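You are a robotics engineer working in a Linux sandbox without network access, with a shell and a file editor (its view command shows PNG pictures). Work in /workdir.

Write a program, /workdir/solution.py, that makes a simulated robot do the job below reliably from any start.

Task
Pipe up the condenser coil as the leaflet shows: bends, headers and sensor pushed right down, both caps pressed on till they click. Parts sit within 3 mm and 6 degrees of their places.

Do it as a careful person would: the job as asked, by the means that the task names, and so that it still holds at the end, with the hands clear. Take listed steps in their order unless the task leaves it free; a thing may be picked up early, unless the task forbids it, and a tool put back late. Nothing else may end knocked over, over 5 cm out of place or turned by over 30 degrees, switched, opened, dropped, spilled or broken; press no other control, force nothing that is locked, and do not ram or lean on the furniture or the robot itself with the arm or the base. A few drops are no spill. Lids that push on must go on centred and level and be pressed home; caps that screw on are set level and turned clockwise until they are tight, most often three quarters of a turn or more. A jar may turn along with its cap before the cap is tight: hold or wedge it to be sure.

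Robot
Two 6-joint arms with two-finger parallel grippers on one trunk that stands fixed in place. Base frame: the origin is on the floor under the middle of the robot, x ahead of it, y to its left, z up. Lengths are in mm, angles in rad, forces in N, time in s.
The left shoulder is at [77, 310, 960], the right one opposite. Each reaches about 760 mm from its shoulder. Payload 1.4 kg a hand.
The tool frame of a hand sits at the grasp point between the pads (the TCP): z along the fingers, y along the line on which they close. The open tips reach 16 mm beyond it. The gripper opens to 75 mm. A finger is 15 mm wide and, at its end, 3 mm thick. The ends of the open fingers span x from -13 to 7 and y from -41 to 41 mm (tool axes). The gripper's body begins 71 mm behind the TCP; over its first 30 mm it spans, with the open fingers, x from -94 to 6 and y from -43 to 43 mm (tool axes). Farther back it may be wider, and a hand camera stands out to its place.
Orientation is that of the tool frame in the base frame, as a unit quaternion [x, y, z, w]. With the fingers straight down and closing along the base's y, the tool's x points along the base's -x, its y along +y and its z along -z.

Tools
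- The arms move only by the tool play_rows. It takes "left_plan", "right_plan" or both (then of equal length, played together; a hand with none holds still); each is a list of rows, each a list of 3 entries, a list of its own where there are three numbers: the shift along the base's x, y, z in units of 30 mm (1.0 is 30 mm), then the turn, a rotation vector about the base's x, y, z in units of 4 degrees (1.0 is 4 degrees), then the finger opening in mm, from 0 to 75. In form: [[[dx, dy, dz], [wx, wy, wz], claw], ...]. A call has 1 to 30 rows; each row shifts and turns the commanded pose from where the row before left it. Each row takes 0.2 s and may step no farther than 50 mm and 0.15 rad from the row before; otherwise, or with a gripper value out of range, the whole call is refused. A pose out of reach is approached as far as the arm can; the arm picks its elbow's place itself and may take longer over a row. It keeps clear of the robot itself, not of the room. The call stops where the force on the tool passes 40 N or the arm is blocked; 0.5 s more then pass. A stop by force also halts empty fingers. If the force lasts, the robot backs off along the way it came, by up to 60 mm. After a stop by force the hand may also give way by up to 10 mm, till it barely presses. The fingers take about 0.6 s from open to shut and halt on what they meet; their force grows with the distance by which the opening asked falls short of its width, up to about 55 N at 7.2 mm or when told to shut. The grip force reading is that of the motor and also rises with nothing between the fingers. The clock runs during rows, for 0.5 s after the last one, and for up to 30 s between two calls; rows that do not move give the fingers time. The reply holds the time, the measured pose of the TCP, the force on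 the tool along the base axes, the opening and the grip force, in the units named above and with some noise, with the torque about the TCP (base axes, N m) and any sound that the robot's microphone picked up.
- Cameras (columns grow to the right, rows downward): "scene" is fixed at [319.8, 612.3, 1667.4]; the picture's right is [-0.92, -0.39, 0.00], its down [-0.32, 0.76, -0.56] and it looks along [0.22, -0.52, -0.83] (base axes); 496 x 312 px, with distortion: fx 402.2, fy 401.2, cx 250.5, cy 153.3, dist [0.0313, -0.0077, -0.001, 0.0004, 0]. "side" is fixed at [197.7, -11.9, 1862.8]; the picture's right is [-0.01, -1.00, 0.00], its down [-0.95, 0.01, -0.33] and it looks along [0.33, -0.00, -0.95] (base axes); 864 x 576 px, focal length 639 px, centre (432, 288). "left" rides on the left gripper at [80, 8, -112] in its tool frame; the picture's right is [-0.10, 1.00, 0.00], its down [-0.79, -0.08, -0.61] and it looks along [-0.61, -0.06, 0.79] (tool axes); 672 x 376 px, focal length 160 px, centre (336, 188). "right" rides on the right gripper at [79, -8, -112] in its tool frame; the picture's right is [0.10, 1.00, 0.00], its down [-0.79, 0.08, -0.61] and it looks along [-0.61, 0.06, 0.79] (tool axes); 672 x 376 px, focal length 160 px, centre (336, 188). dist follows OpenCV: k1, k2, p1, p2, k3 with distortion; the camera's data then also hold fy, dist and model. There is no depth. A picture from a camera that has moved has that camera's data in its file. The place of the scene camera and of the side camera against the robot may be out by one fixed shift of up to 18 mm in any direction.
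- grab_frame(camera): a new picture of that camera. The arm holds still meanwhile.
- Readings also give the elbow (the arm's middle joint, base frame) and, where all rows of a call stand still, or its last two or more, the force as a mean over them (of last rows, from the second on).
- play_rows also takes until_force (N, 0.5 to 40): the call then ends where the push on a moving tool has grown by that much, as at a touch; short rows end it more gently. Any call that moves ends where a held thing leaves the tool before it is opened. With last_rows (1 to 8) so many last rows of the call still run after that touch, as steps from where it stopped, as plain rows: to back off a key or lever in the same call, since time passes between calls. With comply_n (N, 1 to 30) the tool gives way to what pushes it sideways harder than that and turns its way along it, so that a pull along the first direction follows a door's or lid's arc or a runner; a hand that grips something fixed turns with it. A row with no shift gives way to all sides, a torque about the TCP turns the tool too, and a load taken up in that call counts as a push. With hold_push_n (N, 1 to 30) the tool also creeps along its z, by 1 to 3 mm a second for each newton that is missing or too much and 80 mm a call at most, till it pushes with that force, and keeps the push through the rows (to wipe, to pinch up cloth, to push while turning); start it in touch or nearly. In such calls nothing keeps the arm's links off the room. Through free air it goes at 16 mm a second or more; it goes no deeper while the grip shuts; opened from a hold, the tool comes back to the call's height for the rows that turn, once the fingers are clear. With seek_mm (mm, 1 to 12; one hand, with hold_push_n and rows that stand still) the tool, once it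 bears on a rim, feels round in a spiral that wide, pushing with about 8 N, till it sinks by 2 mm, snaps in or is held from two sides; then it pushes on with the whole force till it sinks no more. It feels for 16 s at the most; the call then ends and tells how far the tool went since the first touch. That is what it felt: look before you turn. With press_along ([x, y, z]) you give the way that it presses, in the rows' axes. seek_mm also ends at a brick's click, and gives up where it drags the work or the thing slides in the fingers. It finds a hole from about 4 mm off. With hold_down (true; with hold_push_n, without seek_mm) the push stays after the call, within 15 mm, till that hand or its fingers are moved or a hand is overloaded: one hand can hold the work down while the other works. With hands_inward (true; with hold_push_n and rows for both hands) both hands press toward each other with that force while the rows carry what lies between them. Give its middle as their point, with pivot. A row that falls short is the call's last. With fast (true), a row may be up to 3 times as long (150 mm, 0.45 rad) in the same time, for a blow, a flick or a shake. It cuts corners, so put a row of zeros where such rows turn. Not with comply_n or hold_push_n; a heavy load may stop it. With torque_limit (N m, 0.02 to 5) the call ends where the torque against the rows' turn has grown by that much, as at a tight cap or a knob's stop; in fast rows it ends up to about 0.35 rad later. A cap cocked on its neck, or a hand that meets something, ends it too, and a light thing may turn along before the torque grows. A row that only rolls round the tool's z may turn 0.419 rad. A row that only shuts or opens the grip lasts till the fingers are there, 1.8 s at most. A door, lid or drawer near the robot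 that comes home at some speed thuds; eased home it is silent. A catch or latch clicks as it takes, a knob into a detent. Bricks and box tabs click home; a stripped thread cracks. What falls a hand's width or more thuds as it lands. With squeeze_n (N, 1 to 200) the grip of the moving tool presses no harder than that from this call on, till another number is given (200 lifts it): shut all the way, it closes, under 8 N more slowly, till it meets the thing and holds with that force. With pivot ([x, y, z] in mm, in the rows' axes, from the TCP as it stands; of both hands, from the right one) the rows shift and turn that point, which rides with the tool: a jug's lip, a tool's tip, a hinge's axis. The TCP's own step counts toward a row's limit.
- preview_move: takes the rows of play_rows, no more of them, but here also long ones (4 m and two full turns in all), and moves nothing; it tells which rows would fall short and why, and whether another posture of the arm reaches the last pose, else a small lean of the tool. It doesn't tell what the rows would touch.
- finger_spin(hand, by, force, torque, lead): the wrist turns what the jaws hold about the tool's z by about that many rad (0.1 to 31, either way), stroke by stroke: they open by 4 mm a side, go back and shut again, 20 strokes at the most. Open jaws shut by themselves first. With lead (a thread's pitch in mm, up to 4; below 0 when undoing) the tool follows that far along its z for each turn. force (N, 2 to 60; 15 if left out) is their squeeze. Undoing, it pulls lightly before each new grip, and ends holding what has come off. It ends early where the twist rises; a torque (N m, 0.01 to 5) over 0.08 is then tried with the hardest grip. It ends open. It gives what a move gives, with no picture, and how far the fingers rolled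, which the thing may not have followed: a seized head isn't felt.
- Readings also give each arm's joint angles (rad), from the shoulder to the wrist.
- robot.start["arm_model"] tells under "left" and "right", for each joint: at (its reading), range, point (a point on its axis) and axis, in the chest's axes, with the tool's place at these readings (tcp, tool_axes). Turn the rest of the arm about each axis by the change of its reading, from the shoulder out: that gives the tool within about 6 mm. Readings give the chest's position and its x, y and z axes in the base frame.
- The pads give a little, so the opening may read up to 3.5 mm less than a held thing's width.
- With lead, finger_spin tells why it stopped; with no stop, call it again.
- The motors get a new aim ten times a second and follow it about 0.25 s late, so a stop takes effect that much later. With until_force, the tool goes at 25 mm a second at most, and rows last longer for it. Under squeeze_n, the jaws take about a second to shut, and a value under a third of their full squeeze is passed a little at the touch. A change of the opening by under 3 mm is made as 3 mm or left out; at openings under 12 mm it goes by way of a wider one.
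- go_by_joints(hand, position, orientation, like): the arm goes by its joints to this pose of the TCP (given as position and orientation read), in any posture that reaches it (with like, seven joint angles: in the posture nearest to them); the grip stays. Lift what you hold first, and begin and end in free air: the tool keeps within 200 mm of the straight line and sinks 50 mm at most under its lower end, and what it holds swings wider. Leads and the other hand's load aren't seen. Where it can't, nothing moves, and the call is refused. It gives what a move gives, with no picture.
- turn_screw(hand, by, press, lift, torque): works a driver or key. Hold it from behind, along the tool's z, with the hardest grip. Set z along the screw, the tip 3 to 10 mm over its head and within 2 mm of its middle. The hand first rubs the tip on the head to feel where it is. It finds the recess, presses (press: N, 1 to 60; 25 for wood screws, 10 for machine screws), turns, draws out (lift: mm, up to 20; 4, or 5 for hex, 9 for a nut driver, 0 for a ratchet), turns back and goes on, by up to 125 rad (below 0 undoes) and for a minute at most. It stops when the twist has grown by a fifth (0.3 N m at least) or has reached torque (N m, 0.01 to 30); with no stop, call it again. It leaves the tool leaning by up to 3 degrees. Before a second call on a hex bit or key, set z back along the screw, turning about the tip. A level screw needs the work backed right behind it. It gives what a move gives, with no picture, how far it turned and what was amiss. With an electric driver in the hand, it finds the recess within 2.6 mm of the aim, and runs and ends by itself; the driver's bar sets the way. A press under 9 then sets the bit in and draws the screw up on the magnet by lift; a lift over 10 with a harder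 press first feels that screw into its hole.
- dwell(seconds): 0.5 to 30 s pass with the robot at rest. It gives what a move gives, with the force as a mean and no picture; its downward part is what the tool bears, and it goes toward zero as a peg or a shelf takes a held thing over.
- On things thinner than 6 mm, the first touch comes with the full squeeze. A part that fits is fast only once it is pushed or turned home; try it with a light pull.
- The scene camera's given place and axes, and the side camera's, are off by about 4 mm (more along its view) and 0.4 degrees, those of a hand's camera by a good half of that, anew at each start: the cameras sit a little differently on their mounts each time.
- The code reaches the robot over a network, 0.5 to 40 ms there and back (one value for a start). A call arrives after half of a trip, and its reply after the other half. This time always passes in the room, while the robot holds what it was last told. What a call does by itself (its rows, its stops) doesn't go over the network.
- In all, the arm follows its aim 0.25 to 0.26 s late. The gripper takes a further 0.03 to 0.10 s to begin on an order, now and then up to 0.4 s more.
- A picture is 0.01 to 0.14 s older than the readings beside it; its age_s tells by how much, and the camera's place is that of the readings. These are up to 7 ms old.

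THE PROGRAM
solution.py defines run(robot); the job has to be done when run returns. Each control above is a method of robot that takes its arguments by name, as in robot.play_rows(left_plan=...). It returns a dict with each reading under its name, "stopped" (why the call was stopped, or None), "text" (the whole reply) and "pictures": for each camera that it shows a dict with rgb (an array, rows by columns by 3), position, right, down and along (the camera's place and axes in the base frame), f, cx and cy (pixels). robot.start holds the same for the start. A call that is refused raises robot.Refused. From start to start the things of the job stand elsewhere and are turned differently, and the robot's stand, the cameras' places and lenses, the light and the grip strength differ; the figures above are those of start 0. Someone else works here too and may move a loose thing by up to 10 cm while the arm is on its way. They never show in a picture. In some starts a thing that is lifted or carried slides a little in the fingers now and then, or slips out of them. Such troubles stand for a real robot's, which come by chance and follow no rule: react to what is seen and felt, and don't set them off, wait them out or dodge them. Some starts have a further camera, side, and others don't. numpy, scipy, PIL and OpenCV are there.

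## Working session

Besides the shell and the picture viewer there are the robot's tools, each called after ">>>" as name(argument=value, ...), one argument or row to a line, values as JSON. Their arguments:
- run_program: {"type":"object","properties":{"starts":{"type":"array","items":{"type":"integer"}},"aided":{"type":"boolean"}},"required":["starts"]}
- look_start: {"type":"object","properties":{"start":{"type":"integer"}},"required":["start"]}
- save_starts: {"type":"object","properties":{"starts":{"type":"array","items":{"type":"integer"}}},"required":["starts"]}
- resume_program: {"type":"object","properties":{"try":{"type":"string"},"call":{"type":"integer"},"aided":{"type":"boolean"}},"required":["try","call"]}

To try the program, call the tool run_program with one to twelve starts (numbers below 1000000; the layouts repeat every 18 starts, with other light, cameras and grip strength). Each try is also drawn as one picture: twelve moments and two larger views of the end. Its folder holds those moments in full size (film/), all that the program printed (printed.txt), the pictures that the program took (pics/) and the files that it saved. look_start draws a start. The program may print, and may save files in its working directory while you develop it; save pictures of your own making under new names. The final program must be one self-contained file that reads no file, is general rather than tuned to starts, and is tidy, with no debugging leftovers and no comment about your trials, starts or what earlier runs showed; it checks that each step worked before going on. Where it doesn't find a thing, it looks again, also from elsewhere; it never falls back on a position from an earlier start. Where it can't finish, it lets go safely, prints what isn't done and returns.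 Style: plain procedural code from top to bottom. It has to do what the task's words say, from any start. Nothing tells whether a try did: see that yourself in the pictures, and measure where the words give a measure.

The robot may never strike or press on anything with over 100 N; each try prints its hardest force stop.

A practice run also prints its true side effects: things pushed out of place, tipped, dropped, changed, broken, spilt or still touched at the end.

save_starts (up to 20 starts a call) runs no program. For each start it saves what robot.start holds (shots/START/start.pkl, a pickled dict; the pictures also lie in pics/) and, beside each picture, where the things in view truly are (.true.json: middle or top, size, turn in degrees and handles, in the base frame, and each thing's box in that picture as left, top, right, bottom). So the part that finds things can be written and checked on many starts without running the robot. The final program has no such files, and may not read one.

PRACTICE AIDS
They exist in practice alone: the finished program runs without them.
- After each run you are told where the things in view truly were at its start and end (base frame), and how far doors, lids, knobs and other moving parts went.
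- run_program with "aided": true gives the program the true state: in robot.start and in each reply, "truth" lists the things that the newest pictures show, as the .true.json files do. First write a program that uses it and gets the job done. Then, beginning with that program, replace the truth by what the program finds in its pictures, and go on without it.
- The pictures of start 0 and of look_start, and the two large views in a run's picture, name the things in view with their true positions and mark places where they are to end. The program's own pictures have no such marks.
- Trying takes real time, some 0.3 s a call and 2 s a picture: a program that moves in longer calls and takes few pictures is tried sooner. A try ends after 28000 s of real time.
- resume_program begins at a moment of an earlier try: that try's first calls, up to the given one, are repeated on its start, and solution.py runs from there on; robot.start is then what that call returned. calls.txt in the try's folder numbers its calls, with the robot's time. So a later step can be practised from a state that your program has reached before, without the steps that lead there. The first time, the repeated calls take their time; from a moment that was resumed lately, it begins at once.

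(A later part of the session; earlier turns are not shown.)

```bash
cd /workdir; grep -n -v "^    settle" runs/045_start291/notes.txt | grep -A75 "PLAN 3[0-9][0-9]s" | cut -c1-200 | head -120; grep -n "survey\|stray\|maybe\|doubtful" runs/045_start291/notes.txt | cut -c1-200
```

```text
79:PLAN 308s  bend left 90 [471.  73. 747.] lean 0 tilt 52 cant 0 50.8 66.8 margin [19. 28.] gap [4. 4.] sight 1.0 
80:    found 0.83 117 [ 4.13  1.9  -0.35 -0.    0.03 -0.03]
82:    refit 0.57 62 0.8 89 [-0.19 -0.66 -0.74  1.12  0.29  0.04]
83:    found 0.8 89 [-0.57 -1.24 -1.73  1.15  0.27  0.04]
85:    found 0.83 75 [ 0.23 -0.31 -1.2   1.23 -0.15 -0.43]
86:    aside [ 0.62 -0.38  2.34]
88:    found 0.83 71 [ 0.01 -0.24 -0.12  0.03 -0.04 -0.04]
89:    aside [-1.15 -0.73  0.55]
90:    grip 49.1 50.8
92:    held True [-0.84  0.62  0.2 ] 0.89 201 [ 0.57  0.34 -0.26 -0.77  0.13  0.13] 49.1
93:    aim [-1.73  0.56]
95:    held True [-0.03 -0.35  0.16] 0.88 178 [ 0.57  0.29 -0.3  -0.73  0.24  0.03] 49.1
96:    hover [ 0.33 -0.94  7.87] [ 0.26 -0.46] 1.0
98:    held True [-0.09 -0.3  -0.35] 0.85 167 [ 0.57  0.36 -0.29 -0.55  0.18 -0.06] 49.1
99:    hover [-0.36 -0.47  0.79] [ 0.42 -0.25] 0.64
100:    sunk [-0.54 -0.88  9.34] [-0.43 -0.14]
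101:    sunk [-0.15 -1.31  3.39] [-0.76  0.19]
102:    held True [-0.48  0.21 -0.32] 0.88 97 [ 0.37  0.01 -0.12 -0.02  0.57  0.06] 49.1
103:    centred [ 0.76 -0.32  2.98] [0.33 0.32] 0.87
104:    seen bend 1 True 0.98 109 [ 0.05 -0.05  0.95] [0.46 0.18]
105:PLAN 380s  bend right 68 [ 487. -220.  747.] lean 0 tilt 40 cant 0 50.8 66.8 margin [28. 11.] gap [2. 4.] sight 1.0 
106:    found 0.88 148 [ 0.13 -1.35 -0.77 -0.01 -0.   -0.04]
108:    found 0.82 124 [-0.62  0.38 -0.73 -0.03  0.01  0.06]
110:    found 0.88 107 [ 0.44  0.16 -0.18 -0.02  0.   -0.04]
111:    aside [1.8  1.85 1.37]
113:    found 0.9 105 [-0.14 -0.03  0.19 -0.01 -0.02  0.07]
114:    aside [ 0.85  0.35 -0.59]
115:    grip 49.3 50.8
117:    held True [-0.54 -0.43 -0.67] 0.85 202 [-0.92  0.44 -0.43 -0.45 -0.54 -0.02] 49.3
118:    aim [-1.75 -0.59]
120:    held True [ 0.67 -1.15  0.68] 0.81 168 [-0.96  0.7  -0.45 -0.35 -0.23 -0.94] 49.3
121:    hover [-2.28 -1.08  4.58] [0.89 0.37] 2.79
125:    held True [ 0.11 -0.24  0.03] 0.74 134 [-0.84  0.53 -0.47 -0.62 -0.56 -0.17] 49.3
126:    hover [ 0.12  0.4  -0.48] [0.18 0.24] 0.6
127:    sunk [-0.69 -0.09  8.23] [-0.34  0.03]
128:    sunk [-0.19 -0.81  2.95] [-0.56 -0.01]
129:    held True [-0.27  0.22 -0.32] 0.72 103 [-0.81  0.37 -0.35 -0.37 -0.93  0.02] 49.3
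130:    slid 0.73 104 False [ 0.42  0.86 -0.36] [-0.5  -0.74 -0.05]
131:    centred [ 0.44 -0.18  5.64] [-0.69  0.33] 0.57
132:    held True [-0.28  0.77 -0.63] 0.74 104 [-0.89  0.41 -0.33 -0.56 -0.77 -0.05] 49.3
133:    pushed [0.2  0.29 4.77] [-0.23 -0.2 ]
134:    held True [ 0.11  0.76 -0.07] 0.73 98 [-0.87  0.31 -0.3  -0.45 -0.6  -0.12] 49.3
135:    pushed [ 0.62 -0.04  2.76] [-0.59  0.12]
136:    seen bend 1 True 0.93 92 [-0.02  0.17  0.79] [-0.82 -1.58]
137:PLAN 478s  bend left 75 [473.  31. 747.] lean 0 tilt 42 cant 0 50.8 66.8 margin [31. 26.] gap [4. 2.] sight 1.0 
138:    found 0.9 149 [ 3.96  1.31  0.82 -0.01  0.01 -0.05]
140:    found 0.79 96 [ 0.3  -0.08 -0.83  0.01  0.02 -0.03]
142:    refit 0.58 68 0.67 71 [-0.22 -2.28 -0.94  1.1   0.18  0.14]
143:    found 0.58 68 [-0.55 -0.62 -0.55  0.02  0.02 -0.05]
144:    aside [ 0.71 -1.52  0.99]
145:    grip 48.6 50.8
147:    found 0.66 76 [ 2.67 -0.64 -0.65  0.02 -0.01 -0.03]
148:    aside [-0.11  2.58  2.05]
150:    refit 0.65 75 0.7 79 [-0.15 -0.7   0.1   1.14  0.4   0.08]
151:    found 0.65 75 [-0.55 -0.35  0.14  0.02  0.02  0.02]
152:    aside [ 0.19 -0.31 -0.  ]
153:    grip 49.3 50.8
155:    held True [0.99 0.29 0.4 ] 0.84 188 [ 0.76 -0.94 -1.64  0.57 -0.3  -0.03] 49.3
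156:    aim [-1.94  0.6 ]
158:    held True [-0.09 -0.18  0.3 ] 0.78 125 [ 0.62 -0.25 -1.57  0.2   0.24 -0.04] 49.3
159:    hover [ 1.54  0.01 10.74] [-0.46 -0.38] 1.57
161:    held True [-0.06 -0.05  0.08] 0.73 87 [ 0.62 -0.11 -1.44  0.4   0.22  0.08] 49.3
162:    hover [-0.19 -0.24  1.55] [ 0.19 -0.03] 0.32
163:    sunk [-1.1   0.45  6.31] [-0.16 -0.1 ]
164:    sunk [-0.48 -0.6   1.45] [-0.52  0.21]
165:    held True [-0.04 -0.66 -0.19] 0.43 33 [-0.4  -0.23 -0.39  0.26  0.13  0.18] 49.3
166:    slid 0.87 75 True [-0.1   0.46 -7.89] [-0.23  0.17  0.34]
167:    centred [-0.74 -0.11 -5.1 ] [-0.68 -0.12] 0.83
168:    seen bend 1 True 0.97 56 [ 0.07 -0.09  0.71] [ 0.83 -0.18]
169:PLAN 555s  bend right 101 [ 484. -178.  748.] lean 0 tilt 40 cant 0 50.8 66.8 margin [28. 32.] gap [6. 4.] sight 1.0 
170:    found 0.91 159 [ 1.24 -1.94 -0.42 -0.01  0.    0.01]
173:    found 0.79 115 [-0.25  0.53 -1.21 -0.02  0.01 -0.08]
175:    found 0.81 92 [ 0.32 -0.12 -0.34 -0.01 -0.03 -0.01]
176:    aside [1.54 0.25 0.07]
177:    grip 49.1 50.8
179:    held True [-0.24 -0.59  0.1 ] 0.84 186 [-0.98  0.44 -0.44 -0.22 -0.06 -0.69] 49.1
180:    aim [-1.85 -0.72]
182:    held True [-0.02  0.17 -0.06] 0.78 104 [-1.07  0.18 -0.26 -0.32  0.15 -0.03] 49.1
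183:    hover [-0.9   0.78  7.94] [0.48 0.28] 1.4
187:    held True [ 0.25  0.47 -0.07] 0.82 94 [-0.91  0.24 -0.27 -0.28 -0.53  0.18] 49.1
188:    hover [-0.73 -0.18 -0.18] [0.05 0.66] 0.85
189:    sunk [-0.35 -0.21  8.28] [-0.47 -0.2 ]
190:    sunk [-0.35  0.56  2.57] [-0.42 -0.25]
191:    held True [ 0.01  1.15 -0.4 ] 0.52 37 [-0.83  0.14 -0.47 -0.12 -0.55 -0.12] 49.1
192:    slid 0.74 64 True [-0.34  0.9  -7.25] [ 0.48 -0.76 -0.12]
193:    centred [-0.6  -0.16 -5.04] [-0.87  0.17] 0.69
194:    seen bend 1 True 0.97 70 [0.01 0.09 0.45] [-0.33  0.54]
195:PLAN 635s  bend left 90 [475. -11. 747.] lean 0 tilt 45 cant 0 12.7 28.7 margin [41. 37.] gap [6. 6.] sight 1.0 
196:    found 0.99 195 [ 0.33 -3.57 -0.58 -0.08  0.02 -0.32]
198:    found 0.97 192 [ 1.8  -0.26 -2.46  0.02 -0.03 -0.03]
200:    found 0.69 138 [-0.27 -1.17  0.45  0.01  0.01 -0.06]
201:    aside [-1.53 -0.43 -0.41]
202:    grip 11.1 12.7
204:    held True [-0.04 -0.16  0.39] 0.82 159 [-0.09  0.09 -0.63 -1.31 -0.08  0.79] 11.1
205:    aim [-2.05  0.64]
207:    held True [ 0.05 -1.18  0.09] 0.77 120 [-0.18 -0.12 -0.71 -1.67  0.09  0.82] 11.1
1:    survey [] inl 0.50 0.90 out 0.61 0.91 ben 0.63 0.87 ben 0.59 0.88 ben 0.59 0.86 ben 0.59 0.85 ben 0.59 0.89 ben 0.58 0.88 ben 0.58 0.89 ben 0.57 0.86 ben 0.56 0.91 ben 0.55 0.86 red 0.78 0.88 bl
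447:    survey [('bend', 1)]
448:    maybe bend 0.55 [643.37 -99.74 880.42]
449:    stray bend 0.74 93 [ 646.08 -102.21  840.31] [-0.06  0.04  1.  ] flat 0.7 83
451:    survey [('bend', 1)]
452:    maybe bend 0.57 [644.26 -98.4  877.42]
453:    stray bend 0.71 91 [ 646.85 -102.65  840.17] [ 0.08 -0.06  1.  ] flat 0.71 86
```

```bash
cd /workdir; cat t46.py; python3 t46.py 045_start296:1385:1480:held,free,close
```

```text
from lg import *
ims=[];names=[]
for a in sys.argv[1:]:
    d,t0,t1,tags=a.split(':'); 
    for e in [e for e in load(d) if float(t0)<=e['time']<=float(t1) and e['tag'] in tags.split(',')][:6]:
        ims.append(partview(e,e['kind'],260 if 'header' in e['kind'] else 140,(300,240),False)); names.append('%s %s %.0f'%(d[-3:],e['tag'],e['time']))
mont(ims,6,'v/a.png',names)Traceback (most recent call last):
  File "/workdir/t46.py", line 6, in <module>
    ims.append(partview(e,e['kind'],260 if 'header' in e['kind'] else 140,(300,240),False)); names.append('%s %s %.0f'%(d[-3:],e['tag'],e['time']))
                          ~^^^^^^^^
  File "/workdir/lg.py", line 10, in __getitem__
    return dict.__getitem__(e,k)
           ~~~~~~~~~~~~~~~~^^^^^
KeyError: 'kind'
```

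View /workdir/v/a.png

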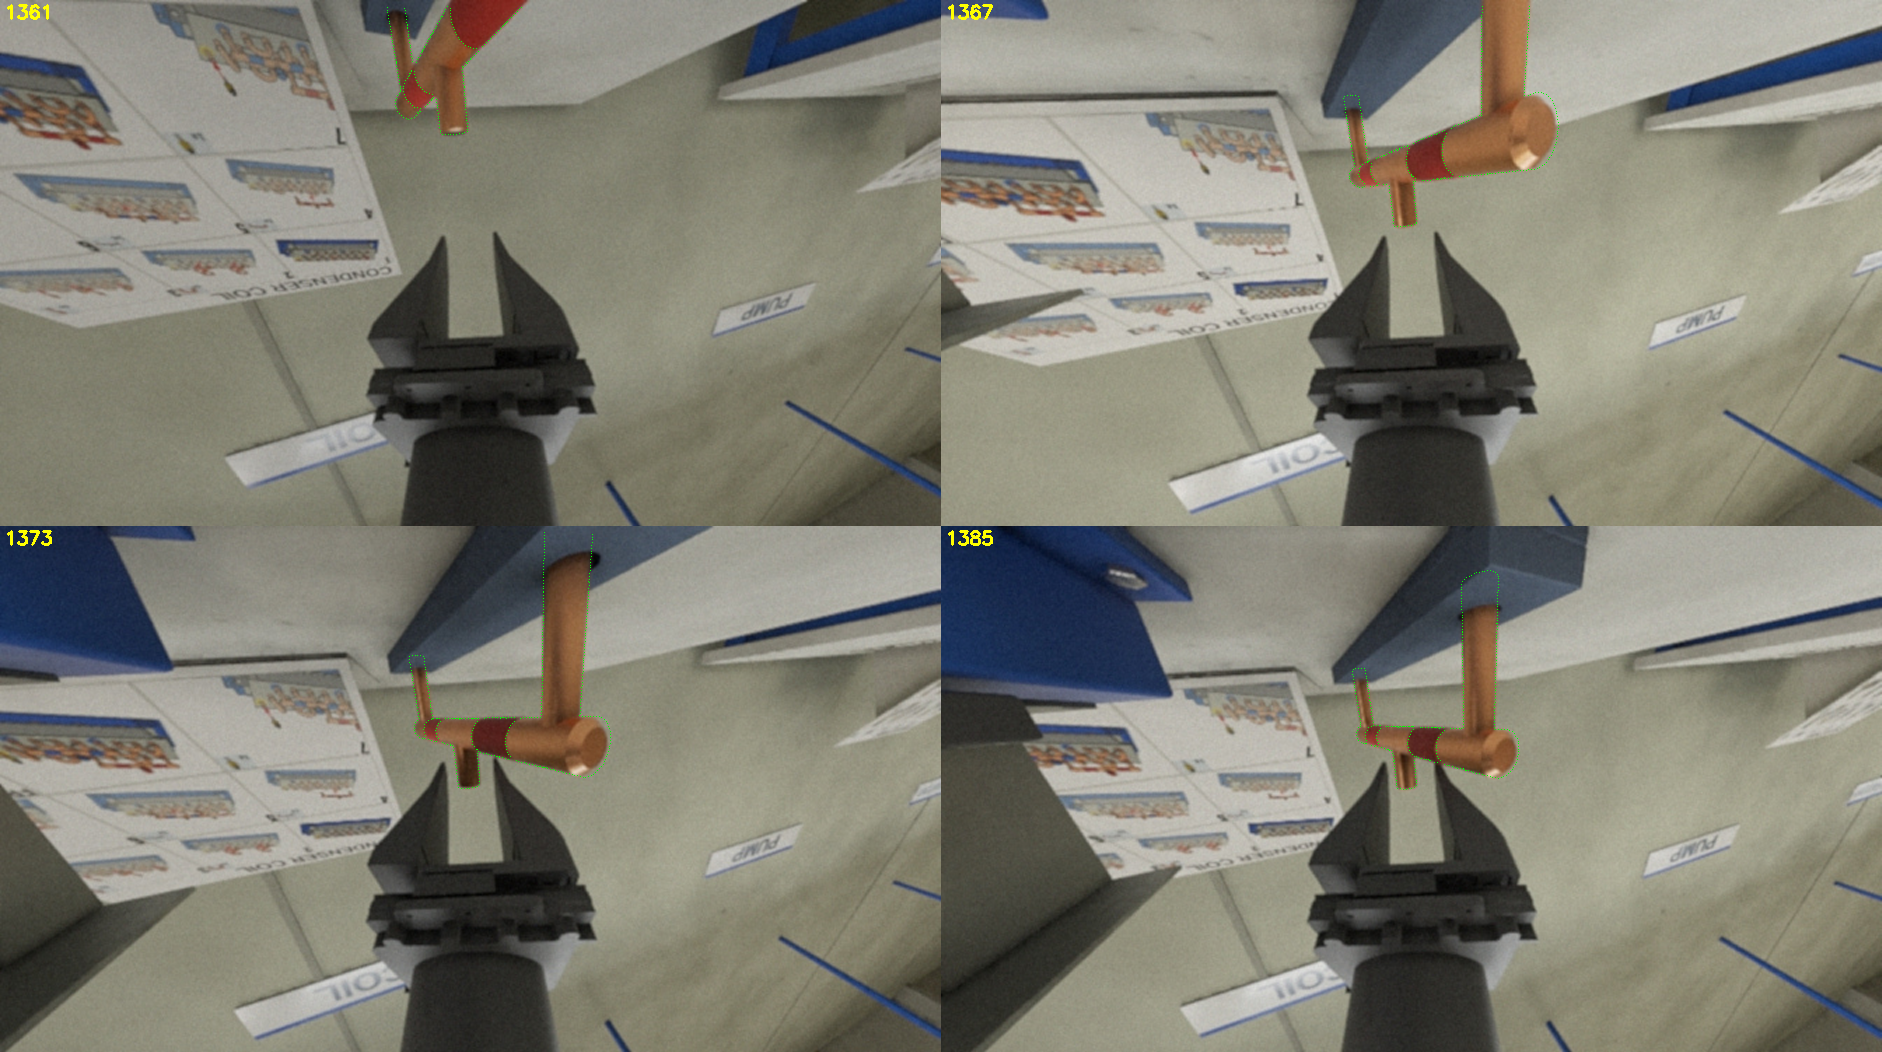

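```bash
cd /workdir && ls && wc -l p/*.py && cat mk.sh && ls runs | tail -20
```

```text
__pycache__
coil0.json
crop.py
dev0.py
e1.py
e2.py
e3.py
e4.py
e5.py
e6.py
e7.py
e8.py
ed.py
kin0.py
ld.py
lg.py
mk.sh
mock.py
mont.py
notes.txt
p
p_old10
p_old5
p_old6
p_old7
p_old8
p_old9
pics
pl.py
plot.py
runs
shots
shp.py
solution.py
src
start0
t1.py
t10.py
t11.py
t12.py
t13.py
t14.py
t15.py
t16.py
t17.py
t18.py
t19.py
t2.py
t20.py
t21.py
t22.py
t23.py
t24.py
t25.py
t26.py
t27.py
t28.py
t29.py
t3.py
t30.py
t31.py
t32.py
t33.py
t34.py
t35.py
t36.py
t37.py
t38.py
t39.py
t4.py
t40.py
t41.py
t42.py
t43.py
t44.py
t45.py
t46.py
t47.py
t48.py
t49.py
t5.py
t50.py
t51.py
t52.py
t53.py
t54.py
t55.py
t56.py
t57.py
t58.py
t59.py
t6.py
t60.py
t61.py
t62.py
t63.py
t64.py
t65.py
t66.py
t67.py
t68.py
t7.py
t8.py
t9.py
v
    82 p/a_head.py
    89 p/b_shapes.py
   188 p/c_vision.py
   241 p/d_arm.py
   209 p/e_move.py
   303 p/f_survey.py
   215 p/g_grasp.py
   366 p/h_work.py
   101 p/i_rake.py
   162 p/k_job.py
   112 p/x1.py
     2 p/x10.py
    20 p/x11.py
     1 p/x11a.py
    27 p/x12.py
    23 p/x13.py
    21 p/x2.py
    52 p/x3.py
    58 p/x4.py
    21 p/x5.py
    65 p/x6.py
    10 p/x7.py
    12 p/x8.py
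    33 p/x9.py
     1 p/x9a.py
    19 p/x_dev.py
    25 p/x_lib.py
  2458 total
#!/bin/sh
cd /workdir/p && cat [a-w]_*.py "$@" > ../solution.py && python3 -m py_compile ../solution.py
042_start254
043_start254
043_start260
043_start270
043_start271
043_start275
043_start277
043_start280
043_start282
044_start277
045_start260
045_start277
045_start291
045_start292
045_start293
045_start296
045_start300
045_start302
046_start260
046_start292
```

```bash
cd /workdir && cat p/a_head.py p/b_shapes.py
```

```text
"""Pipe up the condenser coil: bends, headers, caps and sensor, in the leaflet's order.

Lengths are in mm and poses are 4x4 matrices. Everything is reckoned in a world frame that is tied to the
coil: each hand picture that shows the coil also refines a model of how that arm differs from its readings.
"""
from types import SimpleNamespace

import cv2
import numpy as np
from scipy import ndimage
from scipy.spatial.transform import Rotation

S = SimpleNamespace()  # the robot, its last readings, the arms' state and the things found


class Trouble(Exception):
    """A step did not work, so things have to be looked at afresh."""


# ---------------------------------------------------------------- poses

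def frame(R=np.eye(3), p=(0, 0, 0)):
    T = np.eye(4)
    T[:3, :3], T[:3, 3] = R, p
    return T


def turn(axis, angle):
    c, s = np.cos(angle), np.sin(angle)
    rows = {'x': [[1, 0, 0], [0, c, -s], [0, s, c]], 'y': [[c, 0, s], [0, 1, 0], [-s, 0, c]],
            'z': [[c, -s, 0], [s, c, 0], [0, 0, 1]]}
    return np.array(rows[axis])


def at(x, y, z, yaw=0):
    return frame(turn('z', np.radians(yaw)), (x, y, z))


def up(z):
    return frame(p=(0, 0, z))


def inv(T):
    return frame(T[:3, :3].T, -T[:3, :3].T @ T[:3, 3])


def carry(T, X):
    return np.asarray(X, float) @ T[:3, :3].T + T[:3, 3]


def twist(v):
    return frame(Rotation.from_rotvec(v[3:]).as_matrix(), v[:3])


def untwist(T):
    return np.r_[T[:3, 3], Rotation.from_matrix(T[:3, :3]).as_rotvec()]


def adjoint(T):
    """Turns a small twist in the axes of T into the same motion in the axes that T is given in."""
    R = T[:3, :3]
    return np.block([[R, np.cross(T[:3, 3], R.T).T], [np.zeros((3, 3)), R]])


def spread(*sigma):
    """Covariance of a pose from three lengths and three angles in degrees."""
    return np.diag(np.r_[sigma[:3], np.radians(sigma[3:])] ** 2)


def yaw_of(T):
    return np.degrees(np.arctan2(T[1, 0], T[0, 0]))


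def leaning(T, angle):
    """T leant towards the robot about its own origin."""
    return frame(turn('y', np.radians(-angle)) @ T[:3, :3], T[:3, 3])


def lean_of(T):
    return np.degrees(np.arccos(np.clip(T[2, 2], -1, 1)))


# ---------------------------------------------------------------- shapes: lists of (colour, corners of a convex piece)

GREY, COPPER, RED, BLUE, YELLOW, BLACK, SLATE, HIDDEN = range(8)
COLOUR = np.array([[150, 150, 146], [150, 98, 58], [165, 42, 42], [45, 95, 175], [190, 175, 30],
                   [50, 50, 50], [75, 90, 110], [60, 60, 60]], float)
TABLE, MOUTH, BLOCK = 740.0, 853.5, 755.0  # heights of the table, the coil's tube mouths and the holders
PITCH, ROW, PLATE = 38.1, 33.0, -17.9
MOUTHS = np.array([[(1 - row) * ROW, (3.75 - col - (row == 1) / 2) * PITCH, 0] for row in range(3) for col in range(8)])
WELL = np.array([30.1, -167.0, 5.2])
RINGS = [(RED, MOUTHS[0]), (RED, MOUTHS[4]), (BLUE, MOUTHS[19]), (BLUE, MOUTHS[23]), (YELLOW, WELL * [1, 1, 0])]


def ring(centre, radius, axis=(0, 0, 1), n=28):
    axis = np.array(axis, float)
    u = np.cross(axis, [0, 1, 0] if abs(axis[1]) < 0.9 else [1, 0, 0])
    u /= np.linalg.norm(u)
    t = np.arange(n) * 2 * np.pi / n
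    return np.add(centre, 1.004 * radius * (np.outer(np.cos(t), u) + np.outer(np.sin(t), np.cross(axis, u))))


def loft(colour, sections):
    return [(colour, np.vstack(pair)) for pair in zip(sections, sections[1:])]


def turned(colour, profile, origin=(0, 0, 0), axis=(0, 0, 1)):
    return loft(colour, [ring(np.add(origin, np.multiply(axis, z)), r, axis) for z, r in profile])


def box(colour, low, high):
    return [(colour, np.array([[x, y, z] for x in (low[0], high[0]) for y in (low[1], high[1])
                               for z in (low[2], high[2])], float))]


def moved(shape, T):
    return [(colour, carry(T, X)) for colour, X in shape]


def coil_shape():
    shape = [(colour, ring(centre + [0, 0, PLATE], 13.3)) for colour, centre in RINGS]
    for centre in MOUTHS:
        shape += turned(COPPER, [(0, 8.55), (-2.8, 7.12), (-13.4, 7.12), (PLATE, 6.05)], centre)
    return shape + turned(COPPER, [(0, 5.4), (PLATE - WELL[2], 5.4)], WELL)


def bend_shape():
    r, half, straight = 6.0, PITCH / 2, 17.6
    arc = [ring((half * np.cos(a), 0, straight + half * np.sin(a)), r, (-np.sin(a), 0, np.cos(a)))
           for a in np.linspace(0, np.pi, 13)]
    return loft(COPPER, [ring((half, 0, 0), r)] + arc + [ring((-half, 0, 0), r)])


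def header_shape(colour, r, stub):
    shape = turned(COPPER, [(60, stub), (75, stub), (95, stub)])
    for s in (1, -1):
        shape += turned(COPPER, [(1.1, 6.05), (15, 6.05), (35, 6.05), (60, 6.05)], (s * 2 * PITCH, 0, 0))
        for paint, stations in ((COPPER, (0, 13, 27.3)), (colour, (27.3, 42, 57.1)), (COPPER, (57.1, 72, 88.8))):
            shape += turned(paint, [(s * x, r) for x in stations], (0, 0, 60), (1, 0, 0))
    return shape


FINGER = np.array([[16, 3, -8, 3.5, 3], [0, 4.4, -21, 5.6, 5.5], [-28, 6, -43, 14, 10], [-52, 7, -69, 24, 16],
                   [-60, 7, -94, 26, 16]])  # z, front x, back x, thickness at the front and at the back


def gripper_shape(opening):
    y = opening / 2
    shape = box(HIDDEN, (-94, -43, -90), (6, 43, -60)) + box(HIDDEN, (-100, -y - 30, -62), (6, y + 30, -51))
    for s in (1, -1):
        shape += loft(BLACK, [np.array([[f, s * y, z], [f, s * (y + t), z], [b, s * (y + u), z], [b, s * y, z]])
                              for z, f, b, t, u in FINGER[:4]])
    return shape + turned(HIDDEN, [(-85, 30), (-150, 30)], (-44, 0, 0))


COIL = coil_shape()
COIL_BODY = [piece for x, y, z in ((53, 183, PLATE), (66, 203, -77), (68, 217, -103))
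             for piece in box(GREY, (-x, -y, TABLE - MOUTH), (x, y, z))]
LEAFLET = box(GREY, (135, -200, TABLE - MOUTH), (400, 235, 100))
CAPS = {'inlet header': 'red cap', 'outlet header': 'blue cap'}
SHAPES = {
    'bend': bend_shape(),
    'inlet header': header_shape(RED, 9.25, 7.6),
    'outlet header': header_shape(BLUE, 7.7, 5.95),
    'red cap': turned(RED, [(0, 11), (17.2, 10), (18, 9.2)]),
    'blue cap': turned(BLUE, [(0, 9.3), (17.2, 8.3), (18, 7.5)]),
    'sensor': (turned(GREY, [(0, 3), (24.9, 3)]) + turned(YELLOW, [(24.9, 6.2), (26.2, 7.55), (45.4, 7.55), (46.7, 6.2)])
               + turned(BLACK, [(46.7, 4.7), (53.1, 4.7), (53.7, 4.1)])),
}
```

```bash
cd /workdir && cat p/k_job.py
```

```text
# ---------------------------------------------------------------- the job

TRIES = 10


def seat(a, b):
    """Where the foot of a part that joins two mouths belongs."""
    across = MOUTHS[b] - MOUTHS[a]
    return S.coil @ at(*(MOUTHS[a] + MOUTHS[b])[:2] / 2, -12.5, np.degrees(np.arctan2(across[1], across[0])))


def list_jobs():
    """The leaflet's steps, each with the part's seat, how deep it goes in, the thrusts it may need and what it sits on."""
    def job(kind, T, depth=12.5, forces=(), on=None):
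        return SimpleNamespace(kind=kind, seat=T, depth=depth, forces=forces, on=on, part=None, entered=False,
                               set_down=False, tries=0)

    in_rows, diagonal = [(1, 2), (5, 6), (9, 10), (13, 14), (17, 18), (21, 22)], [(8, 16), (3, 11), (12, 20), (7, 15)]
    headers = [job('inlet header', seat(0, 4)), job('outlet header', seat(19, 23))]
    caps = [job(CAPS[on.kind], on.seat @ up(81), 15, (16, 20, 25, 30, 36, 44, 52), on) for on in headers]
    sensor = job('sensor', S.coil @ at(*WELL) @ up(-24), 24, (12,))
    return [job('bend', seat(*pair)) for pair in in_rows + diagonal] + headers + caps + [sensor]


def finished(job):
    return job.part is not None and job.part.done


def free_hand():
    """Lift the working hand clear, and leave what it still holds on the table. Tells whether a part has been lost."""
    hand = S.busy
    for _ in range(2):
        try:
            glide(hand, raised(hand, tool_pose(hand), 40))
            if S.arms[hand].held and S.reading[hand + '_width'] >= 6:
                stand(hand)
            break
        except Trouble as trouble:
            print(trouble)
    lost, S.arms[hand].held = S.arms[hand].held, None
    if lost:
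        set_fingers(hand, 75)
        forget(lost)
    return lost is not None


def recover(job):
    """After trouble with a job: free the hand, and see whether a lost part has gone into the seat."""
    if S.busy and free_hand() and (clicked() or not job.on):
        job.part = new_part(job.kind, job.seat)
        job.part.seated = True
        check_seat(S.busy, job)
    elif job.part and not job.part.done and not job.on:
        forget(job.part)
        job.part = None


def attempt(job):
    """Take a part for this job and seat it, or bring it to where it can be gripped better."""
    parts = [job.part] if job.part else [part for part in S.parts if part.kind == job.kind and not part.seated]
    parts = [part for part in parts if part.T[2, 3] > MOUTH + PLATE - 10] or parts  # one on the coil may be in the way
    if not parts:
        job.tries += 3
        raise Trouble('the part is not found')
    cap = far_cap(parts[0]) if job.kind in CAPS else None
    option = cap and choose(parts, job, rake_wish(parts[0], cap))
    if not option:
        cap, option = None, choose(parts, job)
    if not option:
        if job.on and far_cap(job.on.part):  # the header has to come off again, to rake the cap nearer
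            job.on.part.done = False
        job.tries += 3
        raise Trouble('the part is out of reach')
    say_plan(option)
    hand, in_place, S.heard = option.hand, job.part and job.entered and option.direct and not cap, []
    if not pick(option):
        return
    job.part, job.set_down = None, not option.direct and bool(option.targets)
    if in_place:
        see_held(hand)
        push_down(hand, nearest_way(hand, job.seat))
        return leave(hand, job)
    lift(hand, 40)
    if cap:
        rake(hand, cap)
    if not option.direct:
        return stand(hand, option.targets)
    put(hand, job)
    leave(hand, job)


def next_job(jobs):
    """The first step that is not done, can be done now and has not been given up."""
    ready = [job for job in jobs if not finished(job) and job.tries < TRIES and (job.on is None or finished(job.on))]
    return ready[0] if ready else None


def work(jobs):
    while next_job(jobs):
        job = next_job(jobs)
        try:
            if S.upset:
                recover(S.upset)
                S.upset = None
            if not S.surveyed:
                survey()
                S.surveyed = True
            if not finished(job):
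                attempt(job)
        except Trouble as trouble:
            print(f'{job.kind}: {trouble}', S.reading['time'], S.heard)
            S.upset, S.surveyed = S.upset or job, False
        job.tries += 1


def withdraw():
    """Free the working hand and park it."""
    for _ in range(3):
        try:
            if S.busy:
                free_hand()
                use(None)
        except Trouble as trouble:
            print(trouble)


def inspect(jobs):
    """Measure all seated parts again from both hands."""
    views = []
    for hand, side in SIDE.items():
        withdraw()
        try:
            views += close_views(hand, carry(S.coil, (0, 90 * side, 40)))
        except Trouble as trouble:
            print(trouble)
    for v in views: keep('end', v, anchored=v.anchored)
    for job in filter(finished, jobs):
        if not any(other.on is job and other.part for other in jobs):
            judge(views, job)


def set_up(robot):
    """Find the coil, which fixes the world frame."""
    S.robot, S.reading, S.random = robot, robot.start, np.random.default_rng(0)
    S.arms, S.parts, S.fixtures, S.heard, S.upset, S.surveyed = {}, [], [], [], None, False
    S.busy = 'right'  # so that it is parked before the left hand sets out
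    v = view(robot.start['pictures']['scene'])
    rough = spot_coil(v, np.array([640, 25, MOUTH]), (150, 225, 0), range(-12, 13, 4))
    S.coil = fit([v], COIL, rough, spread(10, 10, 0.1, 0.01, 0.01, 3), (2, 1.5, 1.5)).T
    for hand in SIDE:
        set_up_arm(hand)


def run(robot):
    set_up(robot)
    jobs = list_jobs()
    work(jobs)
    inspect(jobs)
    work(jobs)
    withdraw()
    undone = [f'step {k + 1} ({job.kind})' for k, job in enumerate(jobs) if not finished(job)]
    print('not done: ' + ', '.join(undone) if undone else 'all parts are seated')
```

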